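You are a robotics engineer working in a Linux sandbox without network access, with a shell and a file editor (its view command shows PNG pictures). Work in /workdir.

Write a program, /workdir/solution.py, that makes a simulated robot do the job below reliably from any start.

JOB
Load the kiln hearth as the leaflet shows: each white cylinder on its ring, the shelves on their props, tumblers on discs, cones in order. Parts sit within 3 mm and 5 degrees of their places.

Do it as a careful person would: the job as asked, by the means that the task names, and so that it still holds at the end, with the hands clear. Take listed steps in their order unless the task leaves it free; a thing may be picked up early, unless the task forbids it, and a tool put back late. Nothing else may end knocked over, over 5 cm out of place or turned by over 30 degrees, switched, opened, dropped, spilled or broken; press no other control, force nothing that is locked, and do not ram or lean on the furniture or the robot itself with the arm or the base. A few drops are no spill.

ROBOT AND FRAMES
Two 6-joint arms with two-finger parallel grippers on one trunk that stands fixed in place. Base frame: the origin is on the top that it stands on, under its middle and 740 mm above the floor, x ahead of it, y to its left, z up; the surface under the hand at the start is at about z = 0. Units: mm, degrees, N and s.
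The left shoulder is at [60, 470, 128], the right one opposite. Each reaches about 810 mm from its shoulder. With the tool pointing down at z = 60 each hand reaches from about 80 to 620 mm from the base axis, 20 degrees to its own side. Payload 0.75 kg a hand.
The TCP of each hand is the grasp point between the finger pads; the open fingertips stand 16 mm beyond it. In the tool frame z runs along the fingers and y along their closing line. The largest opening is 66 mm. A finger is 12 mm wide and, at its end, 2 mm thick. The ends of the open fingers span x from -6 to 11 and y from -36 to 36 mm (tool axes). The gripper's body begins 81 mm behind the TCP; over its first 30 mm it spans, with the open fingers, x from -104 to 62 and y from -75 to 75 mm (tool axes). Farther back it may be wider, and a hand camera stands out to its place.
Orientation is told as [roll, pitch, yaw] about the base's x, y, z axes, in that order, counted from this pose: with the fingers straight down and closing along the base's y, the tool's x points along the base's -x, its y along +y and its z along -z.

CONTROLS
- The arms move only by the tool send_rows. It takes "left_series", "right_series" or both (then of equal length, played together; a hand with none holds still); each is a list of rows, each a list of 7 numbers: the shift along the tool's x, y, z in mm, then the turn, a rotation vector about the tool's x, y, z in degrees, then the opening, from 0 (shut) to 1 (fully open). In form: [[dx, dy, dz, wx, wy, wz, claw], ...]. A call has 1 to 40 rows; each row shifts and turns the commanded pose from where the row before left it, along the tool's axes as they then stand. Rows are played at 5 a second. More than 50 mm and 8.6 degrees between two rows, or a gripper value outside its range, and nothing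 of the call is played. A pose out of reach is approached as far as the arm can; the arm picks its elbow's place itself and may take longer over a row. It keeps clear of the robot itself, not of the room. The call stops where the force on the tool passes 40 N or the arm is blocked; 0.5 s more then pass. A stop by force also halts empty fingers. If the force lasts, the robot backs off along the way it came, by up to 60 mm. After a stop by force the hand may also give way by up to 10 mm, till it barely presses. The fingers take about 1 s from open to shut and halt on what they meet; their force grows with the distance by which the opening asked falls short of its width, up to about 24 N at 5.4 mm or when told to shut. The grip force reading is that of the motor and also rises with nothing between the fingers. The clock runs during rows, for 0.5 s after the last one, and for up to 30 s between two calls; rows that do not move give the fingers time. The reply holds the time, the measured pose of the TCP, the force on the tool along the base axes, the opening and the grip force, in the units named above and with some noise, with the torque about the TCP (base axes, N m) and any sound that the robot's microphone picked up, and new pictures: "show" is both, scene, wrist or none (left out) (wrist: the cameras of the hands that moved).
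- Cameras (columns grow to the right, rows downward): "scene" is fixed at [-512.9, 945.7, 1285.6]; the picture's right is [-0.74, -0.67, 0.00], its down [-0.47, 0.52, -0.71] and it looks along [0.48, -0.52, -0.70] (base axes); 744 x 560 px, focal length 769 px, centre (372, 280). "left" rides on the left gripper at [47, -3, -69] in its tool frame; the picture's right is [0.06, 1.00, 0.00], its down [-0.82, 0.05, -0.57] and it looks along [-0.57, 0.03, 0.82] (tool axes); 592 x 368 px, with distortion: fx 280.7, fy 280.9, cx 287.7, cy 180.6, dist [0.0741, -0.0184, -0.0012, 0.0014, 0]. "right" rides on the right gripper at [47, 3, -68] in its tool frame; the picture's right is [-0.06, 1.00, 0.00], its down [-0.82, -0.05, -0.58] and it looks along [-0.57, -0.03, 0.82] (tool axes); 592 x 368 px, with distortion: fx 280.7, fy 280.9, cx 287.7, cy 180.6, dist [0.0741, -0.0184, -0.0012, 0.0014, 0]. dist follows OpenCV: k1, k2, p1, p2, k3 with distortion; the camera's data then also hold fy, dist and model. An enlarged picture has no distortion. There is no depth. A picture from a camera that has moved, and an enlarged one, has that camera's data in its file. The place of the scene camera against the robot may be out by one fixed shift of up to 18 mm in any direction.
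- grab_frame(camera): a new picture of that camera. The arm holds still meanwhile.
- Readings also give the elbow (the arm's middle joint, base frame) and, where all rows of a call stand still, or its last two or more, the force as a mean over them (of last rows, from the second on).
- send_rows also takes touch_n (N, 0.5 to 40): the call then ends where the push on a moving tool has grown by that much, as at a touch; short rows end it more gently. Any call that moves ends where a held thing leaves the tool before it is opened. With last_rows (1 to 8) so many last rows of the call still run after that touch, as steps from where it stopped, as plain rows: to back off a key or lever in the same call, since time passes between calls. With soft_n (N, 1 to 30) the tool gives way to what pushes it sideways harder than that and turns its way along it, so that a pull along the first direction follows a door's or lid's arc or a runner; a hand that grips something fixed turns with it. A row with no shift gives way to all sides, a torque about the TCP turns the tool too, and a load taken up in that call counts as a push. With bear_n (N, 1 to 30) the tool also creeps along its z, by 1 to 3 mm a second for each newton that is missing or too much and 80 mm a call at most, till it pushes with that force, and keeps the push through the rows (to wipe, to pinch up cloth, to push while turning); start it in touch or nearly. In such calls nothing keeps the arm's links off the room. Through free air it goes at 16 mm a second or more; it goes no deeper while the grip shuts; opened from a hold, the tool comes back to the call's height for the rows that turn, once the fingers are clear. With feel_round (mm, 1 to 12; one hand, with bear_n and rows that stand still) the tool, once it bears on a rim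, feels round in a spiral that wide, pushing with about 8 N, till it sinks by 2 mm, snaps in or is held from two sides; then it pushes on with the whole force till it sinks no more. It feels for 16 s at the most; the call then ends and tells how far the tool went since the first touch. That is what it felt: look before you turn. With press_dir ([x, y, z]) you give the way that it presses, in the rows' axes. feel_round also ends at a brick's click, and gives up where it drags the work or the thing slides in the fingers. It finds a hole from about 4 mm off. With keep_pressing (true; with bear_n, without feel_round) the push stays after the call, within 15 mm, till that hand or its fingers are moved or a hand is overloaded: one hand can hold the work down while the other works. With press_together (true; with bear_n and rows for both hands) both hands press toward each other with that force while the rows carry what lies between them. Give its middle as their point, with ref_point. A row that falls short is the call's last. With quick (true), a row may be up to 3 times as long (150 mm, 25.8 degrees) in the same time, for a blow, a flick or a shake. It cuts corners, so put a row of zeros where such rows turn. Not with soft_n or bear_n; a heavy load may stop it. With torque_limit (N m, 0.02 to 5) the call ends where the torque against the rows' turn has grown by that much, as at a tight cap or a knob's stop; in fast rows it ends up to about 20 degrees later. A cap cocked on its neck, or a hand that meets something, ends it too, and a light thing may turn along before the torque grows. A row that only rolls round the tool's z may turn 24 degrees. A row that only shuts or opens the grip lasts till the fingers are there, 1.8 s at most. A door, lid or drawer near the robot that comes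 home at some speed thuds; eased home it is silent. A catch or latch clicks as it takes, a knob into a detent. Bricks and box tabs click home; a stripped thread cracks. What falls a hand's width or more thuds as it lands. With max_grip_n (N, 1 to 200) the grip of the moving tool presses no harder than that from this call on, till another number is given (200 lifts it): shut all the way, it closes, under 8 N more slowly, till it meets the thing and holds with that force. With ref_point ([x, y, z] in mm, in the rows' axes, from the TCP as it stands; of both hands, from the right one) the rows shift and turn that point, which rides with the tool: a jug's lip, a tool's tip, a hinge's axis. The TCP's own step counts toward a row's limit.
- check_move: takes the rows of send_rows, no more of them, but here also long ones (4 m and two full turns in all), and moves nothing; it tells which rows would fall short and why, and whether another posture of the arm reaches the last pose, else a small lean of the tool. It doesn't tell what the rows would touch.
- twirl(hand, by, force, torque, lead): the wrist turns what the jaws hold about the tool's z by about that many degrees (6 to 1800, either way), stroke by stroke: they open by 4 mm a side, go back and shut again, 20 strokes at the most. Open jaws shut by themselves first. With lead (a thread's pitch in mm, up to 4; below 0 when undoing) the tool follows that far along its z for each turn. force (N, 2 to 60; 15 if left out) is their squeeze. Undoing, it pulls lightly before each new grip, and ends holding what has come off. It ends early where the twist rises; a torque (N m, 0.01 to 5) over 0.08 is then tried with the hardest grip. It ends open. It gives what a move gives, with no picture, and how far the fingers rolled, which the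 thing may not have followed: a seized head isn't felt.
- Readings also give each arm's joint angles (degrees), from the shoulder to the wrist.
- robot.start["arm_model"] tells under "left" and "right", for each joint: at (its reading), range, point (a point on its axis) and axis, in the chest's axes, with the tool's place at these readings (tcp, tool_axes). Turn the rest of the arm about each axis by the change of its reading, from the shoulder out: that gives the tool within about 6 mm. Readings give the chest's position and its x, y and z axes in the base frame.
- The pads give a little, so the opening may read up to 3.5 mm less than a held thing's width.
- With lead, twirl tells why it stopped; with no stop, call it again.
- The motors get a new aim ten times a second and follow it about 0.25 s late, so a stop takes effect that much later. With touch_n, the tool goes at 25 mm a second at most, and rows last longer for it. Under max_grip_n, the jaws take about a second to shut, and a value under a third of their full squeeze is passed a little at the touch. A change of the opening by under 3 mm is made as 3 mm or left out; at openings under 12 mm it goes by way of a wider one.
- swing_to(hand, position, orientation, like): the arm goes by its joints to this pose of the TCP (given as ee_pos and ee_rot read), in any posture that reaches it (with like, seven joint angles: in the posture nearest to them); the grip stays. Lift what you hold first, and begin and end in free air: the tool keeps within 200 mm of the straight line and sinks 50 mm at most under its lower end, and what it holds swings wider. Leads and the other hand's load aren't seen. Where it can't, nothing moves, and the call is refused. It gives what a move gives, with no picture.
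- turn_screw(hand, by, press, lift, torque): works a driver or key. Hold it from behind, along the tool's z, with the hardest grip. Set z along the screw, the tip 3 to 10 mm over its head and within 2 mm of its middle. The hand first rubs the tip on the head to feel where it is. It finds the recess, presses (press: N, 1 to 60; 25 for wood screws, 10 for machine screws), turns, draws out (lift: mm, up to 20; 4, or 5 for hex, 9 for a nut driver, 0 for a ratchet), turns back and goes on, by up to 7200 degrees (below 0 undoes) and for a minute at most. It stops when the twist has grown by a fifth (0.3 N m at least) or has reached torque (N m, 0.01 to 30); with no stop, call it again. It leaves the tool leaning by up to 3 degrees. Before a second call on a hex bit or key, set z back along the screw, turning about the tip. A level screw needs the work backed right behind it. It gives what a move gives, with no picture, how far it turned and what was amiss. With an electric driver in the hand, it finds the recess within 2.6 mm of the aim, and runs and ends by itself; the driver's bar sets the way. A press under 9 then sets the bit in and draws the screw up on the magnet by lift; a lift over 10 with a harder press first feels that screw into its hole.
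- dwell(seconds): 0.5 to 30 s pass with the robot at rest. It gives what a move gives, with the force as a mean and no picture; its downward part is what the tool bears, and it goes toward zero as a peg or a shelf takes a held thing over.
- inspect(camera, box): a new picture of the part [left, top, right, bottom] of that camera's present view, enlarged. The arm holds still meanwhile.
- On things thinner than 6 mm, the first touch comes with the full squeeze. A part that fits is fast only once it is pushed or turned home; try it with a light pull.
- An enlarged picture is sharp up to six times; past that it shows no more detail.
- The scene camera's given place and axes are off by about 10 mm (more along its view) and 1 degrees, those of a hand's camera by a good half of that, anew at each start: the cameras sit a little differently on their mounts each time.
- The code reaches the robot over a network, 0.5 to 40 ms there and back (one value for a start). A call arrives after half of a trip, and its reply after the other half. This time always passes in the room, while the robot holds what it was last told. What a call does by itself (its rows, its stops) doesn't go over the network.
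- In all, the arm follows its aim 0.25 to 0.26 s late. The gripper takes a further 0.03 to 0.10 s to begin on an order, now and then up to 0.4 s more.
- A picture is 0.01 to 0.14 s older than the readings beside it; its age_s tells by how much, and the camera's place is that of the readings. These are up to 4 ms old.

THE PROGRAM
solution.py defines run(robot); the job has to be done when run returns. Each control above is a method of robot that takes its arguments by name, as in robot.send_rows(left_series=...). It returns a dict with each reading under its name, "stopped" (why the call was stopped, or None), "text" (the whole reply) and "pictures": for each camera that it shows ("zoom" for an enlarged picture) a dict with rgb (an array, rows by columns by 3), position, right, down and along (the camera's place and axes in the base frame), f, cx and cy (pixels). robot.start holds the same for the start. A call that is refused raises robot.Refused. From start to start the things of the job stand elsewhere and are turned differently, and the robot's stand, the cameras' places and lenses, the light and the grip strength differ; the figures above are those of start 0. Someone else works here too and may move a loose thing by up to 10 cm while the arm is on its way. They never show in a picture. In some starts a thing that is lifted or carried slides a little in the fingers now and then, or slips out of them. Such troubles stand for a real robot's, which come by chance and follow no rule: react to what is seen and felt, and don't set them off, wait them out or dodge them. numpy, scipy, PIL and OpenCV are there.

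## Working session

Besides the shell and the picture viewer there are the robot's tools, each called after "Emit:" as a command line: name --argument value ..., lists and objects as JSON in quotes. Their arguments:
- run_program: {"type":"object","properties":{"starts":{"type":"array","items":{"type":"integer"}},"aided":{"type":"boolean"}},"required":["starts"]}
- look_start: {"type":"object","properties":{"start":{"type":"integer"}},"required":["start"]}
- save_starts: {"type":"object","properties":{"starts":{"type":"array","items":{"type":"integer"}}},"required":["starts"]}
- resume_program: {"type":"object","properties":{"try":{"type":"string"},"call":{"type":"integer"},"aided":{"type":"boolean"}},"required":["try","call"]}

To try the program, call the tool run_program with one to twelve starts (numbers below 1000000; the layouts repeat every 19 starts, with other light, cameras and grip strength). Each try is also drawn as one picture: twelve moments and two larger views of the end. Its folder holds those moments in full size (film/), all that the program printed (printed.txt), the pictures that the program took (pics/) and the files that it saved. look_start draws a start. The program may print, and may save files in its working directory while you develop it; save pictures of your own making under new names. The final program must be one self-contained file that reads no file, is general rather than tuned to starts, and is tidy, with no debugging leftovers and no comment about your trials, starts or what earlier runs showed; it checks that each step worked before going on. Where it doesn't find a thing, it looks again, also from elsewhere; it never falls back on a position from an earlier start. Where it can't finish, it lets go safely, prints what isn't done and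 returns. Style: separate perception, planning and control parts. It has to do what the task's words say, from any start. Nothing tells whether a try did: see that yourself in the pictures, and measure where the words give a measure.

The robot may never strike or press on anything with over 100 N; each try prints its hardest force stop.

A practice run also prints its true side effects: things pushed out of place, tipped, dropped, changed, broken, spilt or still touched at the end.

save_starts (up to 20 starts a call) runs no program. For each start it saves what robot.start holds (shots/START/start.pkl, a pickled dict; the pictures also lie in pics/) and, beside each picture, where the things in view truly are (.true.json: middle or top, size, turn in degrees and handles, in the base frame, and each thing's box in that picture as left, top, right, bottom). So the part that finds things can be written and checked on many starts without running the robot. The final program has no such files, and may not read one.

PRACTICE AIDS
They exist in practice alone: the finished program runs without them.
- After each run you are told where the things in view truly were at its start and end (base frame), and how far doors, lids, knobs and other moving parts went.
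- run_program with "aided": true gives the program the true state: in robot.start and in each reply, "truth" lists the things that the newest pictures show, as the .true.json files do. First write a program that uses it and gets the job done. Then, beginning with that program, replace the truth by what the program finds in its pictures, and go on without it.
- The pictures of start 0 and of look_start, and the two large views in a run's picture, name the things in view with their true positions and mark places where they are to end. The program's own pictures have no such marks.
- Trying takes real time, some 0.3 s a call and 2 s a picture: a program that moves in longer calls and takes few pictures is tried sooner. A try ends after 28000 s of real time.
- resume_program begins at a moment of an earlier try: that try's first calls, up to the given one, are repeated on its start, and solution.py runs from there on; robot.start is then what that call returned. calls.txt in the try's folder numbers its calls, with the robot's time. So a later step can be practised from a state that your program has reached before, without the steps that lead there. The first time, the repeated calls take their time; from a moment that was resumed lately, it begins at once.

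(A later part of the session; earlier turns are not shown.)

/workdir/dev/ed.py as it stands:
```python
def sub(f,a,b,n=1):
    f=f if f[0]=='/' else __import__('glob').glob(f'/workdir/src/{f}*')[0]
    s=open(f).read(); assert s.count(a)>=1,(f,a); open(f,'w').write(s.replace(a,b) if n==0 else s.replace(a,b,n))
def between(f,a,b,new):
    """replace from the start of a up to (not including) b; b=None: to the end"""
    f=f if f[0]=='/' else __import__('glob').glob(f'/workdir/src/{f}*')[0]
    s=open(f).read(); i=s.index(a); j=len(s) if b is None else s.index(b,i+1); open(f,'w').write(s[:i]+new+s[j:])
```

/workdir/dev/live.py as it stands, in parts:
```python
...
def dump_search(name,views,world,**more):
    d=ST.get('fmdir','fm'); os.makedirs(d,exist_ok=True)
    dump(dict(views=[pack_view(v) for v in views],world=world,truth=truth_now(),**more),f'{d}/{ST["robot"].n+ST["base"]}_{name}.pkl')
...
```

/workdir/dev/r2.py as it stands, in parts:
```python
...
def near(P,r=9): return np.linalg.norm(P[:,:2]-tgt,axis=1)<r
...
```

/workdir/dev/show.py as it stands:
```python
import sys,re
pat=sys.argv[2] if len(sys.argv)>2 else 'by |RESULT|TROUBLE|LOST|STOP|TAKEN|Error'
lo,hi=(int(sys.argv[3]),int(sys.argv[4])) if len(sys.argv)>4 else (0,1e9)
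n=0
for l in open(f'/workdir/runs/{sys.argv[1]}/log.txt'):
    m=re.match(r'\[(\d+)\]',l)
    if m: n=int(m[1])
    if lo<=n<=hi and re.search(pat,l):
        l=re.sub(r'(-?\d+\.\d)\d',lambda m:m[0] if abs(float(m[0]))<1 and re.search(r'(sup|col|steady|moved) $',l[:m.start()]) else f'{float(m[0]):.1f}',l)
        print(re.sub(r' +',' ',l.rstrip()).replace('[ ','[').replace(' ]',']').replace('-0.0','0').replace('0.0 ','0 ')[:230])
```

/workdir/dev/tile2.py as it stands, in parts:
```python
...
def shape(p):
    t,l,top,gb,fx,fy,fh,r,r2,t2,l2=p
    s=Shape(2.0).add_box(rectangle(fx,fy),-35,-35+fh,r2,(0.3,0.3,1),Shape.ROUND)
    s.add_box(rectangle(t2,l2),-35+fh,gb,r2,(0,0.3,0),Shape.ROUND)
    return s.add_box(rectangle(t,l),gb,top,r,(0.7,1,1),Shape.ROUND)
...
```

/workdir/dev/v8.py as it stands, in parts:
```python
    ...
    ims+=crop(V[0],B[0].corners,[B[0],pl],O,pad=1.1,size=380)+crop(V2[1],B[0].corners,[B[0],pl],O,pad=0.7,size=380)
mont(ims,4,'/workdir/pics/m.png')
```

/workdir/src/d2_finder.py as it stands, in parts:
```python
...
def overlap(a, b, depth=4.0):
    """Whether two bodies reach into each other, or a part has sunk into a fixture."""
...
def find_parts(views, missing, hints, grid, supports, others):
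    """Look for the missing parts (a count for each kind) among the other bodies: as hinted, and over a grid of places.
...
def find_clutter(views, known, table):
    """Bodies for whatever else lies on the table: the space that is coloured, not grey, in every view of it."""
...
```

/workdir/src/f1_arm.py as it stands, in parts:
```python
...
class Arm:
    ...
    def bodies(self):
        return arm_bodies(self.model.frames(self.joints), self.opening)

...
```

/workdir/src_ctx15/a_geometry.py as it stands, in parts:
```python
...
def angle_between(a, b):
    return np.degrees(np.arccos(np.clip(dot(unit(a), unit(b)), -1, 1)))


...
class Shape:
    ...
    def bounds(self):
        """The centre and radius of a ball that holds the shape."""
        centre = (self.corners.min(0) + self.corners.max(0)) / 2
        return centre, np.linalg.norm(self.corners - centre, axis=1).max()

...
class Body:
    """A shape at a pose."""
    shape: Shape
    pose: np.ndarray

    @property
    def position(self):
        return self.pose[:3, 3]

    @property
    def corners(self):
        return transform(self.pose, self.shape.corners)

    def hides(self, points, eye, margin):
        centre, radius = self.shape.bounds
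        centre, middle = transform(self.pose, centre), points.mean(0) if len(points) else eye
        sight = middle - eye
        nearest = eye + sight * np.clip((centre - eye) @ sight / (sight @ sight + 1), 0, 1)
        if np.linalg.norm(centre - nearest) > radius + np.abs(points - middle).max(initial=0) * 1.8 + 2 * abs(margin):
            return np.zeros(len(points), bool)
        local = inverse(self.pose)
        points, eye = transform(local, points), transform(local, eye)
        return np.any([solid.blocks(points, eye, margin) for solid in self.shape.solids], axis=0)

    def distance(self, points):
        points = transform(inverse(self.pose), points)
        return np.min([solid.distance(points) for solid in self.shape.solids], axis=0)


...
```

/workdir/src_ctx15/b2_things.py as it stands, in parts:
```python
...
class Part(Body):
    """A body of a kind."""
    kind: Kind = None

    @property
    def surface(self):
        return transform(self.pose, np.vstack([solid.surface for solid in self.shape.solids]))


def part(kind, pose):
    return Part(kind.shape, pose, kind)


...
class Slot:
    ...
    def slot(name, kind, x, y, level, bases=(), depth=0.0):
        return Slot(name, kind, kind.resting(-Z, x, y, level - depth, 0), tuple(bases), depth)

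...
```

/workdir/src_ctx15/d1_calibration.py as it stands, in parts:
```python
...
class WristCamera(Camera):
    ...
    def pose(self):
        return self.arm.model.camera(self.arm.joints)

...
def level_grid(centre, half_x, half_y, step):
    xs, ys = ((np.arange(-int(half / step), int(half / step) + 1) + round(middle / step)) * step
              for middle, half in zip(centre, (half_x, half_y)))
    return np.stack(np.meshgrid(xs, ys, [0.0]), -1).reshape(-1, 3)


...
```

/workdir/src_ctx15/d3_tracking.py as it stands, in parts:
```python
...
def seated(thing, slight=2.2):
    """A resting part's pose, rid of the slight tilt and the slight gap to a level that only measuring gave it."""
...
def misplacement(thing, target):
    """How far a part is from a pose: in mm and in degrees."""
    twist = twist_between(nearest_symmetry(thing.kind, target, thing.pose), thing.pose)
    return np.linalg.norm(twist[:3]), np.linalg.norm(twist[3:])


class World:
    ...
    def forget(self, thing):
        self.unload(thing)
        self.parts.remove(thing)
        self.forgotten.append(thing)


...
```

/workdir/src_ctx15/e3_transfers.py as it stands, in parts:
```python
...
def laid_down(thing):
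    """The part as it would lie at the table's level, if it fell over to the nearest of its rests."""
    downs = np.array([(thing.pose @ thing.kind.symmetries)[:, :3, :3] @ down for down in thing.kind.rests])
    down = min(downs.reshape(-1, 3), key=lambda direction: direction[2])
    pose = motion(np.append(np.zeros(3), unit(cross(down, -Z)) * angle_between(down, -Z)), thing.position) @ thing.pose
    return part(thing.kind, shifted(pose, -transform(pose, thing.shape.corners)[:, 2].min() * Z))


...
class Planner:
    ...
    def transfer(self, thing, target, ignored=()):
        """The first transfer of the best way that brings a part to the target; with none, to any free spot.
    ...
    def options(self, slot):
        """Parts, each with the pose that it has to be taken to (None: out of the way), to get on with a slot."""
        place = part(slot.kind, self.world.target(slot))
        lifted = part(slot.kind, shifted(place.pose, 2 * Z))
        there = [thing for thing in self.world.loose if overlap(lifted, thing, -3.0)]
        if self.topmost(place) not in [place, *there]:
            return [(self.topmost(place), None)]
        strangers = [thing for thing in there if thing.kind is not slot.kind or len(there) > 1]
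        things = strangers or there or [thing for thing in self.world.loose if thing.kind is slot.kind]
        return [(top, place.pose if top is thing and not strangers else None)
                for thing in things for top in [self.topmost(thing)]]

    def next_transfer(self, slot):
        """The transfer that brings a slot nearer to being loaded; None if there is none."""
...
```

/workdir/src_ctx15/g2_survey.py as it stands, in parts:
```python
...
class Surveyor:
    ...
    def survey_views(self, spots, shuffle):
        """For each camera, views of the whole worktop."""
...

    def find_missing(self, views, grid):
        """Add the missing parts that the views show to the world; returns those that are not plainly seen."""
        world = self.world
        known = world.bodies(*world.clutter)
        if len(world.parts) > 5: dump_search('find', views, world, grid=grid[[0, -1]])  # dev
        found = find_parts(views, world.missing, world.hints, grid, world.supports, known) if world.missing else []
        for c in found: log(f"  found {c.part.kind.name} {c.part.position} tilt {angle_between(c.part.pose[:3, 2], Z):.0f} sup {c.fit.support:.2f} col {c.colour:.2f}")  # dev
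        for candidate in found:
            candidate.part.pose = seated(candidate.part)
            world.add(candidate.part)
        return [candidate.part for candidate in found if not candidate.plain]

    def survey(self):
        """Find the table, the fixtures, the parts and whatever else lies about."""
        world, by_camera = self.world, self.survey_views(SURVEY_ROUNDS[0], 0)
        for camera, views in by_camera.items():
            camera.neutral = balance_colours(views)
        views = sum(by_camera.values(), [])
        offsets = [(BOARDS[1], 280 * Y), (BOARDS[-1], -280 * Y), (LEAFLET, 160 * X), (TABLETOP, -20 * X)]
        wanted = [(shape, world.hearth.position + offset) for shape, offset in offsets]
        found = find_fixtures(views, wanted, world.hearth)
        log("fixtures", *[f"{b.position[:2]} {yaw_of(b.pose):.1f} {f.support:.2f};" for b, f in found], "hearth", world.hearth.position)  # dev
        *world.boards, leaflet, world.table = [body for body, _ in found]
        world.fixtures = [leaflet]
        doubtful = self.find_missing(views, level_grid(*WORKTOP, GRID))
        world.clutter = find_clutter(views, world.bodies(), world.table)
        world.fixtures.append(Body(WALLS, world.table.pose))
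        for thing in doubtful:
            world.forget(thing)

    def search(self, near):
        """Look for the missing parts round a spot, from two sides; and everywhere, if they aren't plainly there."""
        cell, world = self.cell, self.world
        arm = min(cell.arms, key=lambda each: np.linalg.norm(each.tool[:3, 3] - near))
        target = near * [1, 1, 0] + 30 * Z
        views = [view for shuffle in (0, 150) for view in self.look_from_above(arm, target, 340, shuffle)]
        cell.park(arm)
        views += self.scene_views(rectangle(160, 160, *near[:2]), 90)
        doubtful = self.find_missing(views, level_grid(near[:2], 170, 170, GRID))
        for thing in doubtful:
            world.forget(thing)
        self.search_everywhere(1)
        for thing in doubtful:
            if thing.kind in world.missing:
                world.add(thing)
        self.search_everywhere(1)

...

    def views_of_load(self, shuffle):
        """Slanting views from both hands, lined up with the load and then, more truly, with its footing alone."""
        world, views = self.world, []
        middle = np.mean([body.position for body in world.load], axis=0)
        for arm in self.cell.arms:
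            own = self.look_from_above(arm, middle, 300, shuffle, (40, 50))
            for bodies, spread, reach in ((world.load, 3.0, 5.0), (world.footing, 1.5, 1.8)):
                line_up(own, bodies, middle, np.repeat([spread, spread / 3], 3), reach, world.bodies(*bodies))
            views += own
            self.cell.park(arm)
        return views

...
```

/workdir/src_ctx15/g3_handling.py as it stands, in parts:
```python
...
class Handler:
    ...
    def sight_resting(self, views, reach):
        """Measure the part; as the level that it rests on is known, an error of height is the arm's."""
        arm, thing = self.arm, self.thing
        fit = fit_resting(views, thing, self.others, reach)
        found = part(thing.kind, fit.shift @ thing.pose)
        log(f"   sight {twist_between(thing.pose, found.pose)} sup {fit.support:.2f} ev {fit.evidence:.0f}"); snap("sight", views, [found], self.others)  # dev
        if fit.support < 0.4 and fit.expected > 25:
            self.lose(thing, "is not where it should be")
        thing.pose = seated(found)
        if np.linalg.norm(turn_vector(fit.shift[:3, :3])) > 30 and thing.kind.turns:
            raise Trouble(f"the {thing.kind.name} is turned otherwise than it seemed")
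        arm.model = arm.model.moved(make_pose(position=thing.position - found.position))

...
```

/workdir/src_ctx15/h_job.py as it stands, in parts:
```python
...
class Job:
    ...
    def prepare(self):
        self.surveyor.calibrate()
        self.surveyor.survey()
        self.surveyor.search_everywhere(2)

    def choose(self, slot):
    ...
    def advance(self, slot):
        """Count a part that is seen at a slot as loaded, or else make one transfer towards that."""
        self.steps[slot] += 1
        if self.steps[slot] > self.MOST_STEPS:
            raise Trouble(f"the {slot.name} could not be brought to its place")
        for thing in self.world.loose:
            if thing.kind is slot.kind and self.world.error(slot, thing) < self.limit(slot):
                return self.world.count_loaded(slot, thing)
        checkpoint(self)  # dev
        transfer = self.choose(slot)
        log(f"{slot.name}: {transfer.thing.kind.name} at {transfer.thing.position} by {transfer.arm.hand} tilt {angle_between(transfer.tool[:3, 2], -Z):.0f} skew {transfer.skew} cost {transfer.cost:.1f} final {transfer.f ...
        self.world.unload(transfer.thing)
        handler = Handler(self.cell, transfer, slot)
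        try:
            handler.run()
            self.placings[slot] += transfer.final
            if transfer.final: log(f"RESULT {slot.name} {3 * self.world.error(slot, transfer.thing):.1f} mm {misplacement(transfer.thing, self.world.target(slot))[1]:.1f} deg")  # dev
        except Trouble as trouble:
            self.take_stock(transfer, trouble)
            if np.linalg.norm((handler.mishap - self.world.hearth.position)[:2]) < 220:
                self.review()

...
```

```bash
cd /workdir/dev; python - <<'EOF'
from ed import *
sub('b2','''    """A body of a kind."""
    kind: Kind = None
''','''    """A body of a kind."""
    kind: Kind = None
    sure: bool = True   # whether it has been plainly seen
''')
between('g2','    def find_missing(self, views, grid):','    def survey(self):','''    def find_missing(self, views, grid):
        """Add the missing parts that the views show to the world; unsure ones within the grid are looked for anew."""
        world = self.world
        unsure = [thing for thing in world.unsure if np.abs(grid - thing.position)[:, :2].max(1).min() < GRID]
        for thing in unsure:
            world.forget(thing)
        known = world.bodies(*world.clutter)
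        if len(world.parts) > 5: dump_search('find', views, world, grid=grid[[0, -1]])  # dev
        found = find_parts(views, world.missing, world.hints, grid, world.supports, known) if world.missing else []
        for c in found: log(f"  found {c.part.kind.name} {c.part.position} tilt {angle_between(c.part.pose[:3, 2], Z):.0f} sup {c.fit.support:.2f} col {c.colour:.2f}")  # dev
        for candidate in found:
            world.add(replace(candidate.part, pose=seated(candidate.part), sure=candidate.plain))
        for thing in unsure:
            if thing.kind in world.missing and not any(overlap(thing, other) for other in world.parts):
                world.add(thing)

''')
sub('g2','''        doubtful = self.find_missing(views, level_grid(*WORKTOP, GRID))
        world.clutter = find_clutter(views, world.bodies(), world.table)
        world.fixtures.append(Body(WALLS, world.table.pose))
        for thing in doubtful:
            world.forget(thing)
''','''        self.find_missing(views, level_grid(*WORKTOP, GRID))
        world.clutter = find_clutter(views, world.bodies(), world.table)
        world.fixtures.append(Body(WALLS, world.table.pose))
        self.search_everywhere(world.unsure)
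''')
between('g2','        doubtful = self.find_missing(views, level_grid(near[:2]','    def views_of_load','''        others = world.unsure
        self.find_missing(views, level_grid(near[:2], 170, 170, GRID))
        self.search_everywhere(len(world.unsure) > len(others))

    def search_everywhere(self, in_doubt=False):
        """If in doubt, or while parts are missing, look over the whole worktop again, each time from elsewhere."""
        for needed in (in_doubt, False):
            if needed or self.world.missing:
                self.searches += 1
                spots, shuffle = SURVEY_ROUNDS[self.searches % len(SURVEY_ROUNDS)], 60 * (self.searches // 2)
                self.find_missing(sum(self.survey_views(spots, shuffle).values(), []), level_grid(*WORKTOP, GRID))

''')
sub('g2','self.search_everywhere(world.unsure)','self.search_everywhere(bool(world.unsure))')
sub('d3','''    @property
    def supports(self):''','''    @property
    def unsure(self):
        return [thing for thing in self.loose if not thing.sure]

    @property
    def supports(self):''')
sub('h','''        self.surveyor.survey()
        self.surveyor.search_everywhere(2)
''','''        self.surveyor.survey()
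''')
sub('h','''                self.surveyor.search_everywhere(2)
''','''                self.surveyor.search_everywhere()
''')
sub('h','''[:2]) < 220:''','''[:2]) < 220 + transfer.thing.shape.bounds[1]:''')
sub('g3','''        thing.pose = seated(found)
''','''        thing.pose, thing.sure = seated(found), thing.sure or fit.support > 0.66
''')
sub('e3','''        things = strangers or there or [thing for thing in self.world.loose if thing.kind is slot.kind]
''','''        things = strangers or there or [thing for thing in self.world.loose if thing.kind is slot.kind]
        if not things:   # the part may be hidden under one that does not lie flat
            things = strangers = [thing for thing in self.world.loose
                                  if misplacement(thing, laid_down(thing).pose)[1] > 8]
''')
EOF
grep -n "replace" ../src/a_geometry.py | head -3; sed -n 1,30p ../src/a_geometry.py; grep -n "class Body" -A32 ../src/a_geometry.py
```

```text
11:from dataclasses import dataclass, replace
"""Load the kiln hearth as the leaflet shows.

Sections: geometry, models of the things and of the robot, perception, planning, control, the job.
Lengths are in mm and angles in degrees. A pose is a 4 x 4 matrix; a twist is a shift followed by a
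rotation vector, both along the base axes.
"""
import contextlib
import copy
import itertools
from collections import Counter
from dataclasses import dataclass, replace
from functools import cached_property

import cv2
import numpy as np
from scipy.cluster.hierarchy import fcluster, linkage
from scipy.optimize import least_squares
from scipy.spatial import ConvexHull, KDTree
from scipy.spatial.transform import Rotation

# ======================================================================================================
# Geometry
# ======================================================================================================

X, Y, Z = np.eye(3)
NEXT, PREVIOUS = np.array([[1, 2, 0], [2, 0, 1]])


def unit(v):
    v = np.asarray(v, float)
300:class Body:
301-    """A shape at a pose."""
302-    shape: Shape
303-    pose: np.ndarray
304-
305-    @property
306-    def position(self):
307-        return self.pose[:3, 3]
308-
309-    @property
310-    def corners(self):
311-        return transform(self.pose, self.shape.corners)
312-
313-    def hides(self, points, eye, margin):
314-        centre, radius = self.shape.bounds
315-        centre, middle = transform(self.pose, centre), points.mean(0) if len(points) else eye
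316-        sight = middle - eye
317-        nearest = eye + sight * np.clip((centre - eye) @ sight / (sight @ sight + 1), 0, 1)
318-        if np.linalg.norm(centre - nearest) > radius + np.abs(points - middle).max(initial=0) * 1.8 + 2 * abs(margin):
319-            return np.zeros(len(points), bool)
320-        local = inverse(self.pose)
321-        points, eye = transform(local, points), transform(local, eye)
322-        return np.any([solid.blocks(points, eye, margin) for solid in self.shape.solids], axis=0)
323-
324-    def distance(self, points):
325-        points = transform(inverse(self.pose), points)
326-        return np.min([solid.distance(points) for solid in self.shape.solids], axis=0)
327-
328-
329-class HeightMap:
330-    """The tops of bodies over the table."""
331-
332-    CELL, ORIGIN, SIZE = 1.5, np.array([-200.0, -960.0]), np.array([740, 1280])
```

```bash
cd /workdir/dev; python - <<'EOF'
from ed import *
sub('g2','''        unsure = [thing for thing in world.unsure if np.abs(grid - thing.position)[:, :2].max(1).min() < GRID]
        for thing in unsure:
            world.forget(thing)
''','''        for thing in world.unsure:
            if np.abs(grid - thing.position)[:, :2].max(1).min() < GRID:
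                world.forget(thing)
''')
sub('g2','''        for thing in unsure:
            if thing.kind in world.missing and not any(overlap(thing, other) for other in world.parts):
                world.add(thing)

''','''
''')
sub('g2','''        for needed in (in_doubt, False):
            if needed or self.world.missing:
''','''        world, unsure = self.world, self.world.unsure
        for needed in (in_doubt, False):
            if needed or world.missing:
''')
sub('g2','''values(), []), level_grid(*WORKTOP, GRID))

''','''values(), []), level_grid(*WORKTOP, GRID))
        for thing in unsure:
            if thing.kind in world.missing and not any(overlap(thing, other) for other in world.parts):
                world.add(thing)

''')
EOF
cd ..; sed -n '/def find_missing/,/def views_of_load/p' src/g2_survey.py; echo 2 > more.txt
```

```text
    def find_missing(self, views, grid):
        """Add the missing parts that the views show to the world; unsure ones within the grid are looked for anew."""
        world = self.world
        for thing in world.unsure:
            if np.abs(grid - thing.position)[:, :2].max(1).min() < GRID:
                world.forget(thing)
        known = world.bodies(*world.clutter)
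        if len(world.parts) > 5: dump_search('find', views, world, grid=grid[[0, -1]])  # dev
        found = find_parts(views, world.missing, world.hints, grid, world.supports, known) if world.missing else []
        for c in found: log(f"  found {c.part.kind.name} {c.part.position} tilt {angle_between(c.part.pose[:3, 2], Z):.0f} sup {c.fit.support:.2f} col {c.colour:.2f}")  # dev
        for candidate in found:
            world.add(replace(candidate.part, pose=seated(candidate.part), sure=candidate.plain))

    def survey(self):
        """Find the table, the fixtures, the parts and whatever else lies about."""
        world, by_camera = self.world, self.survey_views(SURVEY_ROUNDS[0], 0)
        for camera, views in by_camera.items():
            camera.neutral = balance_colours(views)
        views = sum(by_camera.values(), [])
        offsets = [(BOARDS[1], 280 * Y), (BOARDS[-1], -280 * Y), (LEAFLET, 160 * X), (TABLETOP, -20 * X)]
        wanted = [(shape, world.hearth.position + offset) for shape, offset in offsets]
        found = find_fixtures(views, wanted, world.hearth)
        log("fixtures", *[f"{b.position[:2]} {yaw_of(b.pose):.1f} {f.support:.2f};" for b, f in found], "hearth", world.hearth.position)  # dev
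        *world.boards, leaflet, world.table = [body for body, _ in found]
        world.fixtures = [leaflet]
        self.find_missing(views, level_grid(*WORKTOP, GRID))
        world.clutter = find_clutter(views, world.bodies(), world.table)
        world.fixtures.append(Body(WALLS, world.table.pose))
        self.search_everywhere(bool(world.unsure))

    def search(self, near):
        """Look for the missing parts round a spot, from two sides; and everywhere, if they aren't plainly there."""
        cell, world = self.cell, self.world
        arm = min(cell.arms, key=lambda each: np.linalg.norm(each.tool[:3, 3] - near))
        target = near * [1, 1, 0] + 30 * Z
        views = [view for shuffle in (0, 150) for view in self.look_from_above(arm, target, 340, shuffle)]
        cell.park(arm)
        views += self.scene_views(rectangle(160, 160, *near[:2]), 90)
        others = world.unsure
        self.find_missing(views, level_grid(near[:2], 170, 170, GRID))
        self.search_everywhere(len(world.unsure) > len(others))

    def search_everywhere(self, in_doubt=False):
        """If in doubt, or while parts are missing, look over the whole worktop again, each time from elsewhere."""
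        world, unsure = self.world, self.world.unsure
        for needed in (in_doubt, False):
            if needed or world.missing:
                self.searches += 1
                spots, shuffle = SURVEY_ROUNDS[self.searches % len(SURVEY_ROUNDS)], 60 * (self.searches // 2)
                self.find_missing(sum(self.survey_views(spots, shuffle).values(), []), level_grid(*WORKTOP, GRID))
        for thing in unsure:
            if thing.kind in world.missing and not any(overlap(thing, other) for other in world.parts):
                world.add(thing)

    def views_of_load(self, shuffle):
```

Emit:
resume_program --try "038_start213" --call 713

```text
start 213: the program ran to its end; ended at 1528 s after 625 calls; force stops 0; side effects: none; picture: runs/046_start213/film.png
truly, at the start (base frame, mm): kiln hearth middle [342.0, -73.0, 23.0], turned -101.0 degrees; shelf prop middle [169.0, 213.0, 38.0], turned -56.0 degrees; shelf prop middle [272.0, 114.0, 47.0], turned -179.0 degrees; shelf prop middle [166.0, 364.0, 38.0], turned 23.0 degrees; shelf prop middle [581.0, 296.0, 38.0], turned 32.0 degrees; narrow porcelain cylinder middle [334.0, -538.0, 30.0], turned 108.0 degrees; medium porcelain cylinder middle [393.0, -442.0, 36.0], turned 123.0 degrees; wide porcelain cylinder middle [421.0, -643.0, 24.0], turned -109.0 degrees; kiln shelf middle [462.0, 225.0, 22.0], turned -90.0 degrees; firing disc middle [565.0, -517.0, 4.0], turned -91.0 degrees; dipped tumbler middle [587.0, -384.0, 26.0], turned -134.0 degrees; kiln shelf middle [372.0, 225.0, 22.0], turned -90.0 degrees; firing disc middle [431.0, -269.0, 13.0], turned -13.0 degrees; dipped tumbler middle [382.0, -362.0, 35.0], turned -90.0 degrees; cone plaque middle [184.0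, -313.0, 13.0], turned 18.0 degrees; witness cone middle [177.0, -419.0, 30.0], turned 89.0 degrees
truly, at the end (base frame, mm): kiln hearth middle [342.0, -73.0, 23.0], turned -101.0 degrees; shelf prop middle [332.0, 24.0, 79.0], turned 80.0 degrees; shelf prop middle [382.0, -176.0, 79.0], turned 79.0 degrees; shelf prop middle [416.0, 9.0, 79.0], turned -101.0 degrees; shelf prop middle [296.0, -160.0, 79.0], turned -101.0 degrees; narrow porcelain cylinder middle [322.0, -30.0, 76.0], turned 14.0 degrees; medium porcelain cylinder middle [308.0, -101.0, 73.0], turned -179.0 degrees; wide porcelain cylinder middle [399.0, -83.0, 70.0], turned -161.0 degrees; kiln shelf middle [314.0, -68.0, 121.0], turned -101.0 degrees; firing disc middle [565.0, -517.0, 4.0], turned -91.0 degrees; dipped tumbler middle [587.0, -384.0, 26.0], turned -134.0 degrees; kiln shelf middle [398.0, -84.0, 121.0], turned -101.0 degrees; dipped tumbler middle [382.0, -362.0, 35.0], turned -90.0 degrees; cone plaque middle [184.0, -313.0, 13.0], turned 18.0 degrees; witness cone middle [177.0, -419.0, 30.0], turned 89.0 degrees; witness cone middle [191.0, -365.0, 30.0], turned -29.0 degrees
                                              ^^^^^^^^^^^^^^^^^^^^^^^^^^^^^^
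RuntimeError: dev done

loaded 9
```

```bash
cd /workdir; cat > dev/lg.sh <<'EOF'
#!/bin/bash
# brief log of a run
grep -vE "settled|near |held steady|drift|afar|lowered|^(left|right|chest|time|stop)|check |sight|at grasp|at goal|closed|gap |CHECKPOINT|^ |pushing|plaque \[|witness" /workdir/runs/$1*/log.txt | cut -c1-${2:-150}
EOF
chmod +x dev/lg.sh; dev/lg.sh 046
```

```text
[0] RESUME /workdir/runs/038_start213/ck/713.pkl
[715] rear shelf: shelf at [464.26 114.25  27.88] by left tilt 46 skew 0 cost 10.8 final True to [400.97 -81.43 121.  ]
[757] TROUBLE the shelf is not where it should be
[758] LOST the shelf is not where it should be
[868]   found shelf [478.76  29.42  42.06] tilt 34 sup 0.60 col 0.77
[892] FAULT wide cylinder inf
[892] FAULT rear left prop inf
[907]   found wide cylinder [397.74 -99.66  70.3 ] tilt 0 sup 0.85 col 0.76
[907]   found shelf [429.79  91.63  48.9 ] tilt 19 sup 0.93 col 0.79
[1077]   found prop [ 538.74 -147.33   55.74] tilt 90 sup 0.48 col 0.48
[1077] wide cylinder: wide cylinder at [397.74 -99.66  70.  ] by right tilt 10 skew 0 cost 1.4 final True to [400.97 -81.43  70.  ]
[1106]    in the way [ 2.29 -2.42  5.98 -0.01 -0.44 -0.21]
[1143] RESULT wide cylinder 0.5 mm 0.0 deg
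[1143] rear left prop: shelf at [429.79  91.63  48.9 ] by left tilt 19 skew 0 cost 6.4 final False to [580. 500.   5.]
[1173] rear left prop: prop at [ 538.74 -147.33   55.74] by right tilt 30 skew -14 cost 53.4 final False to [ 160. -160.   13.]
[1184] TROUBLE the prop is not where it should be
[1185] LOST the prop is not where it should be
[1200]   found prop [414.22 -12.5   59.03] tilt 90 sup 0.85 col 0.89
[1212] rear left prop: prop at [414.22 -12.5   59.06] by left tilt 50 skew 0 cost 11.7 final True to [417.45  11.11  78.5 ]
[1251] RESULT rear left prop 0.4 mm 0.1 deg
[1251] rear shelf: shelf at [372.05 226.52  22.  ] by left tilt 40 skew 0 cost 16.0 final True to [400.97 -81.43 121.  ]
[1291] RESULT rear shelf 1.0 mm 0.1 deg
[1291] front shelf: shelf at [579.44 500.36   5.  ] by left tilt 25 skew 0 cost 7.6 final True to [316.3  -66.35 121.  ]
[1326] RESULT front shelf 0.1 mm 0.0 deg
[1338] Traceback (most recent call last):
RuntimeError: dev done

[1338] END 9 t=1528 cpu=298 mem=539
```

Emit:
resume_program --try "038_start215" --call 717

```text
start 215: the program ran to its end; ended at 1184 s after 376 calls; force stops 0; side effects: none; picture: runs/047_start215/film.png
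truly, at the start (base frame, mm): kiln hearth middle [354.0, 44.0, 23.0], turned -87.0 degrees; shelf prop middle [220.0, 424.0, 47.0], turned -172.0 degrees; shelf prop middle [160.0, 278.0, 38.0], turned 140.0 degrees; shelf prop middle [177.0, 163.0, 38.0], turned -87.0 degrees; shelf prop middle [670.0, 405.0, 38.0], turned 99.0 degrees; narrow porcelain cylinder middle [634.0, -298.0, 30.0], turned 93.0 degrees; medium porcelain cylinder middle [290.0, -350.0, 36.0], turned -3.0 degrees; wide porcelain cylinder middle [368.0, -363.0, 33.0], turned -122.0 degrees; kiln shelf middle [462.0, 325.0, 22.0], turned -90.0 degrees; firing disc middle [288.0, -196.0, 13.0], turned -90.0 degrees; dipped tumbler middle [459.0, -318.0, 35.0], turned -91.0 degrees; kiln shelf middle [372.0, 325.0, 22.0], turned -90.0 degrees; firing disc middle [429.0, -150.0, 13.0], turned -43.0 degrees; dipped tumbler middle [382.0, -262.0, 35.0], turned -90.0 degrees; cone plaque middle [500.0, -482.0, 7.0], turned -28.0 degrees; witness cone middle [103.0, -167.0, 30.0], turned 152.0 degrees
truly, at the end (base frame, mm): kiln hearth middle [354.0, 44.0, 23.0], turned -87.0 degrees; shelf prop middle [417.0, -46.0, 79.0], turned -87.0 degrees; shelf prop middle [332.0, -51.0, 79.0], turned -86.0 degrees; shelf prop middle [407.0, 141.0, 79.0], turned 93.0 degrees; shelf prop middle [321.0, 135.0, 79.0], turned -87.0 degrees; narrow porcelain cylinder middle [324.0, 81.0, 76.0], turned 142.0 degrees; medium porcelain cylinder middle [328.0, 8.0, 73.0], turned -7.0 degrees; wide porcelain cylinder middle [412.0, 48.0, 70.0], turned 105.0 degrees; kiln shelf middle [326.0, 41.0, 121.0], turned 94.0 degrees; firing disc middle [109.0, -271.0, 4.0], turned -156.0 degrees; dipped tumbler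 middle [459.0, -318.0, 35.0], turned -91.0 degrees; kiln shelf middle [412.0, 48.0, 121.0], turned -87.0 degrees; firing disc middle [408.0, 102.0, 130.0], turned 23.0 degrees; dipped tumbler middle [382.0, -262.0, 35.0], turned -90.0 degrees; cone plaque middle [500.0, -482.0, 7.0], turned -28.0 degrees; witness cone middle [574.0, -313.0, 30.0], turned 2.0 degrees
                                              ^^^^^^^^^^^^^^^^^^^^^^^^^^^^^^
RuntimeError: dev done

loaded 10
```

```bash
cd /workdir; dev/lg.sh 047; echo 1 > more.txt
```

```text
[0] RESUME /workdir/runs/038_start215/ck/717.pkl
[719] front shelf: shelf at [414.   231.4   78.73] by left tilt 10 skew 0 cost 2.0 final True to [327.07  42.65 121.  ]
[757] RESULT front shelf 2.0 mm 0.1 deg
[781] FAULT rear shelf 1.56
[781] rear shelf: shelf at [412.99  43.22 121.  ] by left tilt 15 skew 0 cost 2.2 final True to [412.91  47.9  121.  ]
[817] RESULT rear shelf 5.3 mm 0.0 deg
[817] rear shelf: shelf at [412.15  53.19 121.  ] by left tilt 15 skew 0 cost 1.7 final True to [412.91  47.9  121.  ]
[852] RESULT rear shelf 5.2 mm 0.1 deg
[852] rear shelf: shelf at [412.08  53.06 121.  ] by left tilt 15 skew 0 cost 1.7 final True to [412.91  47.9  121.  ]
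[887] RESULT rear shelf 5.1 mm 0.1 deg
[887] rear shelf: shelf at [412.52  53.01 121.  ] by left tilt 15 skew 0 cost 1.7 final True to [412.91  47.9  121.  ]
[921] RESULT rear shelf 5.6 mm 0.2 deg
[921] rear shelf: shelf at [413.04  53.45 121.  ] by left tilt 15 skew 0 cost 1.7 final True to [412.91  47.9  121.  ]
[954] RESULT rear shelf 4.9 mm 0.0 deg
[954] rear shelf: shelf at [412.19  52.75 121.  ] by left tilt 15 skew 0 cost 1.7 final True to [412.91  47.9  121.  ]
[988] RESULT rear shelf 5.5 mm 0.0 deg
[988] rear shelf: shelf at [412.02  53.36 121.  ] by left tilt 15 skew 0 cost 1.7 final True to [412.91  47.9  121.  ]
[1027] RESULT rear shelf 0.6 mm 0.0 deg
[1039] left disc: disc at [ 430.39 -149.4    13.  ] by right tilt 40 skew 0 cost 9.6 final True to [409.61 102.78 130.  ]
[1092] RESULT left disc 0.8 mm 0.0 deg
[1092] Traceback (most recent call last):
RuntimeError: dev done

[1093] END 10 t=1184 cpu=27 mem=169
```

Emit:
resume_program --try "035_start100" --call 737

```text
start 100: the program ran to its end; ended at 971 s after 132 calls; force stops 0; side effects: none; picture: runs/048_start100/film.png
truly, at the start (base frame, mm): kiln hearth middle [340.0, 27.0, 23.0], turned -92.0 degrees; shelf prop middle [168.0, 243.0, 13.0], turned -117.0 degrees; shelf prop middle [272.0, 420.0, 47.0], turned 76.0 degrees; shelf prop middle [198.0, 537.0, 38.0], turned 162.0 degrees; shelf prop middle [298.0, 225.0, 47.0], turned 4.0 degrees; narrow porcelain cylinder middle [163.0, -167.0, 18.0], turned 88.0 degrees; medium porcelain cylinder middle [638.0, -259.0, 27.0], turned -88.0 degrees; wide porcelain cylinder middle [390.0, -154.0, 33.0], turned 0.0 degrees; kiln shelf middle [462.0, 325.0, 22.0], turned -90.0 degrees; firing disc middle [288.0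, -216.0, 13.0], turned 31.0 degrees; dipped tumbler middle [567.0, -250.0, 26.0], turned -62.0 degrees; kiln shelf middle [372.0, 325.0, 22.0], turned -90.0 degrees; firing disc middle [442.0, -352.0, 13.0], turned 57.0 degrees; dipped tumbler middle [382.0, -262.0, 35.0], turned -90.0 degrees; cone plaque middle [96.0, -194.0, 7.0], turned -119.0 degrees; witness cone middle [411.0, -207.0, 39.0], turned 145.0 degrees
truly, at the end (base frame, mm): kiln hearth middle [340.0, 27.0, 23.0], turned -92.0 degrees; shelf prop middle [401.0, 119.0, 79.0], turned 88.0 degrees; shelf prop middle [394.0, -68.0, 79.0], turned 88.0 degrees; shelf prop middle [315.0, 121.0, 79.0], turned -92.0 degrees; shelf prop middle [309.0, -66.0, 79.0], turned 88.0 degrees; narrow porcelain cylinder middle [312.0, 68.0, 76.0], turned -65.0 degrees; medium porcelain cylinder middle [310.0, -5.0, 73.0], turned -28.0 degrees; wide porcelain cylinder middle [398.0, 26.0, 70.0], turned -34.0 degrees; kiln shelf middle [462.0, 325.0, 22.0], turned -90.0 degrees; firing disc middle [288.0, -216.0, 13.0], turned 31.0 degrees; dipped tumbler middle [567.0, -250.0, 26.0], turned -62.0 degrees; kiln shelf middle [372.0, 325.0, 22.0], turned -90.0 degrees; firing disc middle [442.0, -352.0, 13.0], turned 57.0 degrees; dipped tumbler middle [382.0, -262.0, 35.0], turned -90.0 degrees; cone plaque middle [95.0, -194.0, 7.0], turned -118.0 degrees; witness cone middle [411.0, -207.0, 39.0], turned 145.0 degrees
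                                              ^^^^^^^^^^^^^^^^^^^^^^^^^^^^^^
RuntimeError: dev done

loaded 7
```

Emit:
resume_program --try "038_start216" --call 1111

```text
start 216: the program ran to its end; ended at 1345 s after 94 calls; force stops 0; side effects: none; picture: runs/049_start216/film.png
truly, at the start (base frame, mm): kiln hearth middle [355.0, -70.0, 23.0], turned -90.0 degrees; shelf prop middle [250.0, 106.0, 47.0], turned -59.0 degrees; shelf prop middle [136.0, 301.0, 38.0], turned -54.0 degrees; shelf prop middle [198.0, 40.0, 38.0], turned -113.0 degrees; shelf prop middle [166.0, 202.0, 38.0], turned 55.0 degrees; narrow porcelain cylinder middle [479.0, -431.0, 39.0], turned -69.0 degrees; medium porcelain cylinder middle [372.0, -298.0, 36.0], turned 89.0 degrees; wide porcelain cylinder middle [451.0, -316.0, 33.0], turned -160.0 degrees; kiln shelf middle [462.0, 225.0, 22.0], turned -90.0 degrees; firing disc middle [305.0, -277.0, 13.0], turned -90.0 degrees; dipped tumbler middle [386.0, -578.0, 26.0], turned -178.0 degrees; kiln shelf middle [372.0, 225.0, 22.0], turned -90.0 degrees; firing disc middle [306.0, -499.0, 12.0], turned -76.0 degrees; dipped tumbler middle [382.0, -362.0, 35.0], turned -90.0 degrees; cone plaque middle [242.0, -287.0, 16.0], turned -90.0 degrees; witness cone middle [101.0, -260.0, 30.0], turned -148.0 degrees
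truly, at the end (base frame, mm): kiln hearth middle [355.0, -70.0, 23.0], turned -90.0 degrees; shelf prop middle [327.0, -164.0, 79.0], turned 90.0 degrees; shelf prop middle [327.0, 24.0, 79.0], turned 90.0 degrees; shelf prop middle [413.0, -163.0, 79.0], turned 90.0 degrees; shelf prop middle [413.0, 25.0, 79.0], turned 90.0 degrees; narrow porcelain cylinder middle [327.0, -30.0, 76.0], turned -85.0 degrees; medium porcelain cylinder middle [327.0, -104.0, 73.0], turned 92.0 degrees; wide porcelain cylinder middle [413.0, -69.0, 70.0], turned 174.0 degrees; kiln shelf middle [413.0, -69.0, 121.0], turned -90.0 degrees; firing disc middle [414.0, -124.0, 130.0], turned 1.0 degrees; dipped tumbler middle [413.0, -14.0, 160.0], turned -49.0 degrees; kiln shelf middle [328.0, -71.0, 121.0], turned -90.0 degrees; firing disc middle [412.0, -15.0, 130.0], turned 68.0 degrees; dipped tumbler middle [413.0, -124.0, 160.0], turned -12.0 degrees; cone plaque middle [327.0, -31.0, 133.0], turned -90.0 degrees; witness cone middle [101.0, -260.0, 30.0], turned -148.0 degrees
                                              ^^^^^^^^^^^^^^^^^^^^^^^^^^^^^^
RuntimeError: dev done

loaded 14
```

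```bash
cd /workdir; dev/lg.sh 048; dev/lg.sh 049
```

```text
[0] RESUME /workdir/runs/035_start100/ck/737.pkl
[737] front left prop: prop at [185.27 482.27  27.22] by left tilt 30 skew 0 cost 16.2 final False to [217.03 558.95  27.22]
[743] STOP time_s: 802.3
[743] TROUBLE the left arm stopped: a row fell short
[744] front left prop: prop at [184.69 482.33  27.49] by left tilt 30 skew 0 cost 18.8 final False to [216.45 559.01  27.49]
[763] TROUBLE the prop was pushed aside
[764] LOST the prop was pushed aside
[782]   found prop [193.62 546.61  27.24] tilt 90 sup 0.88 col 0.91
[782] front left prop: prop at [193.62 546.61  27.34] by left tilt 51 skew -14 cost 28.6 final True to [312.81 121.43  78.5 ]
[792] TROUBLE the fingers did not close squarely on the prop
[794] front left prop: prop at [192.01 548.35  27.32] by left tilt 42 skew 14 cost 33.6 final False to [250.  380.   46.5]
[822] front left prop: prop at [250.32 379.24  46.5 ] by left tilt 0 skew 0 cost 1.3 final True to [312.81 121.43  78.5 ]
[857] RESULT front left prop 0.4 mm 0.4 deg
[869] Traceback (most recent call last):
RuntimeError: dev done

[869] END 7 t=971 cpu=18 mem=364
[0] RESUME /workdir/runs/038_start216/ck/1111.pkl
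[1111] plaque: plaque at [ 234.02 -201.6    12.35] by right tilt 34 skew 0 cost 27.3 final False to [ 300.   -290.     58.85]
[1140] plaque: plaque at [ 300.68 -289.36   58.87] by right tilt 50 skew 0 cost 15.8 final False to [ 300. -300.   16.]
[1166] plaque: plaque at [ 300.09 -300.08   16.  ] by right tilt 20 skew 0 cost 2.8 final True to [326.1 -29.4 133. ]
[1203] RESULT plaque 1.8 mm 0.1 deg
[1203] Traceback (most recent call last):
RuntimeError: dev done

[1205] END 14 t=1345 cpu=9 mem=352
```

```bash
cd /workdir; python dev/show.py 047_start215 '' 757 855 | grep -v settled | cut -c1-170; python dev/show.py 047_start215 '' 988 1040 | grep -v settled | cut -c1-170;  ls runs/047_start215/snap | tr '\n' ' ' | cut -c1-1500
```

```text
[757] drift [-0.8 0.7 1.0 -0.1 -0.1 -0.4] sup 0.69 ev 271 scene [-0.1 -0.1 0.1] 0.8/218
[757] sight [0.4 -1.9 0.1 0.2 -0.1 0.1] sup 0.72 ev 164
[757] RESULT front shelf 2.0 mm 0.1 deg
[769] check narrow cylinder 0.3 sup 0.66/34
[769] check wide cylinder 0.2 sup 0.70/90
[769] check medium cylinder 0.3 sup 0.76/57
[769] check rear right prop 0.2 sup 0.86/73
[769] check front right prop 0.2 sup 0.74/77
[769] check rear left prop 0.3 sup 0.80/31
[769] check front left prop 0.3 sup 0.80/73
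[769] check rear shelf 1.7 sup 0.71/417
[769] check front shelf 0.8 sup 0.82/345
[781] check rear shelf 1.6 sup 0.75/386
[781] check front shelf 0.5 sup 0.71/378
[781] FAULT rear shelf 1.6
[781] CHECKPOINT t=865 cpu=7 mem=168
[781] rear shelf: shelf at [413.0 43.2 121.] by left tilt 15 skew 0 cost 2.2 final True to [412.9 47.9 121.]
[783] sight [1.3 -1.2 9.1 -3.8 -0.2 0.5] sup 0.86 ev 108
[785] sight [0.8 -2.0 -1.0 -2.2 0.3 -0.1] sup 0.83 ev 100
[789] sight [-1.6 -0.2 -6.7 -0.1 0 -0.4] sup 0.71 ev 49
[793] at grasp [0.3 -0.1 1.2 -0.2 -0.1 0.2]
[794] gap 57.7 of 58.0 [0.3 -0.2 1.3 -0.1 -0.2 0.1]
[795] closed [-0.1 0.8 0.3 0 0.3 0.1] sup 0.76 ev 49
[797] held steady 0.75/48 moved 0.78/50 [0 0 0 -0. 0 -0.1]
[800] drift [0.8 0.2 1.1 -0.1 0.2 -0.2] sup 0.90 ev 106 scene [-0.1 -0.1 0.3] 0.8/376
[800] held steady 0.76/49 moved 0.78/50 [0 0 0 -0. 0.1 -0.1]
[800] afar [0.3 3.5 0.2 0 -0.1 -0.2] 0.7/64
[804] drift [-1.1 0.3 -1.7 0 -0.2 0.1] sup 0.81 ev 180 scene [-0.1 0 0.6] 0.8/237
[804] held steady 0.48/30 moved 0.78/50 [3.3 0.3 1.2 0 0 -0.2] TAKEN
[804] afar [-1.0 -0.4 -0.8 0.2 -0.3 -0.2] 0.5/29
[809] lowered [0.1 -0.2 3.0] [-0.2 0.8 1.1 0.2 0.1 -0.1] [5.5 -6.1 -2.4]
[812] drift [-0.2 0.2 0.1 0 -0.1 0] sup 0.82 ev 159 scene [-0.1 0.1 0.6] 0.8/220
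[812] held steady 0.18/10 moved 0.77/49 [0.2 -0.8 -0.8 0.4 0.3 0] TAKEN
[812] afar [-0.8 -0.3 -0.6 0.3 -0.3 -0.2] 0.4/23
[812] at goal [0.7 0.9 1.7 -0.1 -0.3 0.1]
[817] drift [1.1 0.6 0.6 -0.1 0.4 0.2] sup 0.79 ev 509 scene [-0.1 -0. 0.6] 0.8/223
[817] sight [-0.8 5.3 0.3 -0.1 -0. 0.0] sup 0.65 ev 134
[817] RESULT rear shelf 5.3 mm 0 deg
[817] CHECKPOINT t=901 cpu=9 mem=168
[817] rear shelf: shelf at [412.1 53.2 121.] by left tilt 15 skew 0 cost 1.7 final True to [412.9 47.9 121.]
[819] sight [0.6 -0.3 1.8 0 0 -0.2] sup 0.80 ev 102
[821] sight [1.5 -4.4 3.8 0 -0. 0.1] sup 0.79 ev 95
[824] sight [-1.0 -0.1 -4.5 0 0 0] sup 0.72 ev 49
[827] at grasp [-0.1 -0.4 -0.1 0.2 0.3 0.1]
[828] gap 57.7 of 58.0 [0.1 -0.5 0.2 0.2 0.2 0.1]
[829] closed [0 0 0 0 0.2 0] sup 0.77 ev 48
[831] held steady 0.77/48 moved 0.77/48 [-0. -0. 0 0. -0.1 0]
[834] drift [1.0 0.1 0.8 -0.1 0.2 -0.1] sup 0.90 ev 93 scene [-0.1 -0.1 0.4] 0.8/370
[834] held steady 0.77/47 moved 0.77/48 [0 -0. 0 0. 0 0]
[834] afar [0.4 0.2 0.7 0.2 -0.3 -0.1] 0.5/44
[838] drift [-1.4 0.5 -1.4 -0. -0.2 0.0] sup 0.81 ev 156 scene [-0.1 0.1 0.7] 0.8/262
[838] held steady 0.35/22 moved 0.81/51 [0 0.5 0.8 -0.3 0.2 -0.2] TAKEN
[838] afar [-1.0 -0.3 -0.7 0.2 -0.5 -0.2] 0.4/25
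[844] lowered [-0.4 -0.6 2.7] [-0.1 -0.5 1.8 -0.2 0 0.1] [-10.4 12. -7.6]
[847] drift [0 0 0 0 -0.1 0] sup 0.79 ev 153 scene [0 0 0.6] 0.8/225
[847] held steady 0.09/5 moved 0.80/49 [0.2 -1.0 -0.8 0.3 0.1 -0.1] TAKEN
[847] afar [-0.9 -0.3 -0.6 0.2 -0.5 -0.2] 0.4/23
[847] at goal [0.8 -0.6 2.4 -0.1 -0.2 0.3]
[852] drift [1.3 0.5 0.7 -0.1 0.4 0.2] sup 0.80 ev 531 scene [-0.1 0 0.6] 0.8/227
[852] sight [-0.8 5.2 0.3 -0.1 0. 0.1] sup 0.72 ev 148
[852] RESULT rear shelf 5.2 mm 0.1 deg
[852] CHECKPOINT t=933 cpu=11 mem=168
[852] rear shelf: shelf at [412.1 53.1 121.] by left tilt 15 skew 0 cost 1.7 final True to [412.9 47.9 121.]
[854] sight [0.2 -0.8 1.9 0 0 -0.1] sup 0.83 ev 105
[988] drift [0.9 0.7 0.4 -0.2 0.4 0.2] sup 0.80 ev 531 scene [-0.1 0 0.6] 0.8/227
[988] sight [-0.9 5.5 0.4 0 0 0] sup 0.75 ev 153
[988] RESULT rear shelf 5.5 mm 0 deg
[988] CHECKPOINT t=1058 cpu=20 mem=168
[988] rear shelf: shelf at [412.0 53.4 121.] by left tilt 15 skew 0 cost 1.7 final True to [412.9 47.9 121.]
[990] sight [0.5 -0.8 1.9 0 0 0] sup 0.83 ev 105
[992] sight [0.2 -0.4 0 0 0 0.1] sup 0.74 ev 90
[995] sight [-0.1 0 -1.1 0 -0. 0] sup 0.72 ev 47
[997] at grasp [0.2 -0. -1.1 0.1 -0.1 0.0]
[998] gap 57.7 of 58.0 [0 -0.3 -0.8 0 0 0.1]
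[999] closed [0.1 0.4 -0.3 -0.1 0.3 -0.1] sup 0.75 ev 46
[1001] held steady 0.75/46 moved 0.74/45 [0 0 -0.1 0. 0.1 0]
[1004] drift [0.8 0.3 0.9 -0.1 0.2 -0.1] sup 0.93 ev 93 scene [-0.2 0.1 0.6] 0.8/351
[1004] held steady 0.75/46 moved 0.74/45 [0 0 -0.1 0. 0.1 -0.]
[1004] afar [0.2 1.0 0.3 -0.1 0.1 0] 0.7/59
[1008] drift [-1.1 0.4 -1.3 -0.1 -0.2 0.0] sup 0.79 ev 159 scene [-0.1 0.1 0.6] 0.8/262
[1008] held steady 0.58/36 moved 0.80/50 [-0.1 0.3 0.3 -0.1 0 -0.1] TAKEN
[1008] afar [-0.9 0.6 -0.7 0.2 -0.5 -0.1] 0.8/43
[1013] lowered [0.3 0.4 2.2] [-1.3 0.3 1.7 0.1 0.4 -0.1] [-8.5 8.7 -7.5]
[1016] lowered [-0.2 0 2.5] [-1.0 1.0 1.2 0.1 0.1 0.0] [-8.6 9.8 -7.1]
[1019] lowered [0. 0 3.1] [0.1 0.7 0.9 0 0 0] [-2.1 2.5 -4.4]
[1022] drift [-0.1 0.1 -0.2 -0.1 -0.1 0.0] sup 0.81 ev 148 scene [-0.1 0.1 0.6] 0.8/227
[1022] held steady 0.14/8 moved 0.81/50 [0.2 -0.9 -0.8 0.2 0.2 -0.1] TAKEN
[1022] afar [-0.8 0. -0.6 0.2 -0.2 -0.2] 0.8/38
[1022] at goal [0.1 0.6 0.9 0.1 -0.3 -0.1]
[1027] drift [1.2 0.3 0.6 -0.1 0.4 0.1] sup 0.80 ev 527 scene [-0.1 0 0.6] 0.8/224
[1027] sight [-0.3 0.5 0.4 0 -0. 0] sup 0.68 ev 138
[1027] RESULT rear shelf 0.6 mm 0 deg
[1039] check narrow cylinder 0.3 sup 0.74/31
[1039] check wide cylinder 0.2 sup 0.64/92
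[1039] check medium cylinder 0.2 sup 0.64/56
[1039] check rear right prop 0.2 sup 0.79/105
[1039] check front right prop 0.1 sup 0.86/63
[1039] check rear left prop 0.6 sup 0.79/47
[1039] check front left prop 0.3 sup 0.92/63
[1039] check rear shelf 0 sup 0.58/408
[1039] check front shelf 0.6 sup 0.64/468
[1039] CHECKPOINT t=1110 cpu=25 mem=168
[1039] left disc: disc at [430.4 -149.4 13.] by right tilt 40 skew 0 cost 9.6 final True to [409.6 102.8 130.]
0721_sight.pkl 0721_sight0.jpg 0723_sight.pkl 0723_sight0.jpg 0727_sight.pkl 0727_sight0.jpg 0732_closed.pkl 0732_closed0.jpg 0734_held.pkl 0734_held0.jpg 0737_held.pkl 0737_held0.jpg 0740_drift.pkl 0740_drift0.jpg 0740_drift1.jpg 0740_held.pkl 0740_held0.jpg 0744_drift.pkl 0744_drift0.jpg 0744_drift1.jpg 0744_held.pkl 0744_held0.jpg 0752_drift.pkl 0752_drift0.jpg 0752_drift1.jpg 0752_held.pkl 0752_held0.jpg 0757_drift.pkl 0757_drift0.jpg 0757_drift1.jpg 0757_sight.pkl 0757_sight0.jpg 0757_sight1.jpg 0769_review.pkl 0769_review0.jpg 0769_review1.jpg 0769_review2.jpg 0769_review3.jpg 0769_review4.jpg 0769_review5.jpg 0769_review6.jpg 0769_review7.jpg 0781_review.pkl 0781_review0.jpg 0781_review1.jpg 0781_review2.jpg 0781_review3.jpg 0781_review4.jpg 0781_review5.jpg 0781_review6.jpg 0781_review7.jpg 0783_sight.pkl 0783_sight0.jpg 0785_sight.pkl 0785_sight0.jpg 0789_sight.pkl 0789_sight0.jpg 0795_closed.pkl 0795_closed0.jpg 0797_held.pkl 0797_held0.jpg 0800_drift.pkl 0800_drift0.jpg 0800_drift1.jpg 0800_held.pkl 0800_held0.jpg 0804_drift.pkl 0804_drift0.jpg 0804_drift1.jpg 0804_held.pkl 0804_held0.jpg 0812_drift.pkl 0812_drift0.jpg 0812_drift1.jpg 0812_held.pkl 0812_held0.jpg 0817_drift.pkl 0817_drift0.jpg 0817_drift1.jpg 0817_sight.pkl 0817_sight0.jpg 0817_sight1.jpg 0819_sight.pkl 0819_sight0.jpg 0821_sight.pkl 0821_sight0.jpg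 0824_sight.pkl 0824_sight0.jpg 0829_closed.pkl 0829_closed0.jpg 0831_held.pkl 0831_held0.jpg 0834_drift.pkl 0834_drift0.jpg 0834_drift1.jpg 0834_held.p
```

```bash
cd /workdir/runs/047_start215/snap; python - <<'EOF'
import cv2,numpy as np
names=['0781_review0','0781_review5','0852_sight0','0852_sight1','0847_drift1','0847_held0','0783_sight0','0785_sight0','1039_review1']
ims=[]
for n in names:
    im=cv2.imread(n+'.jpg'); h,w=im.shape[:2]; k=min(600/w,420/h); im=cv2.resize(im,None,fx=k,fy=k,interpolation=cv2.INTER_AREA)
    c=np.zeros((420,600,3),np.uint8); c[:im.shape[0],:im.shape[1]]=im; cv2.putText(c,n,(5,20),0,.6,(0,255,255),2); ims.append(c)
cv2.imwrite('/workdir/pics/m.png',np.vstack([np.hstack(ims[i:i+3]) for i in (0,3,6)]))
EOF
```

```text
(no output)
```

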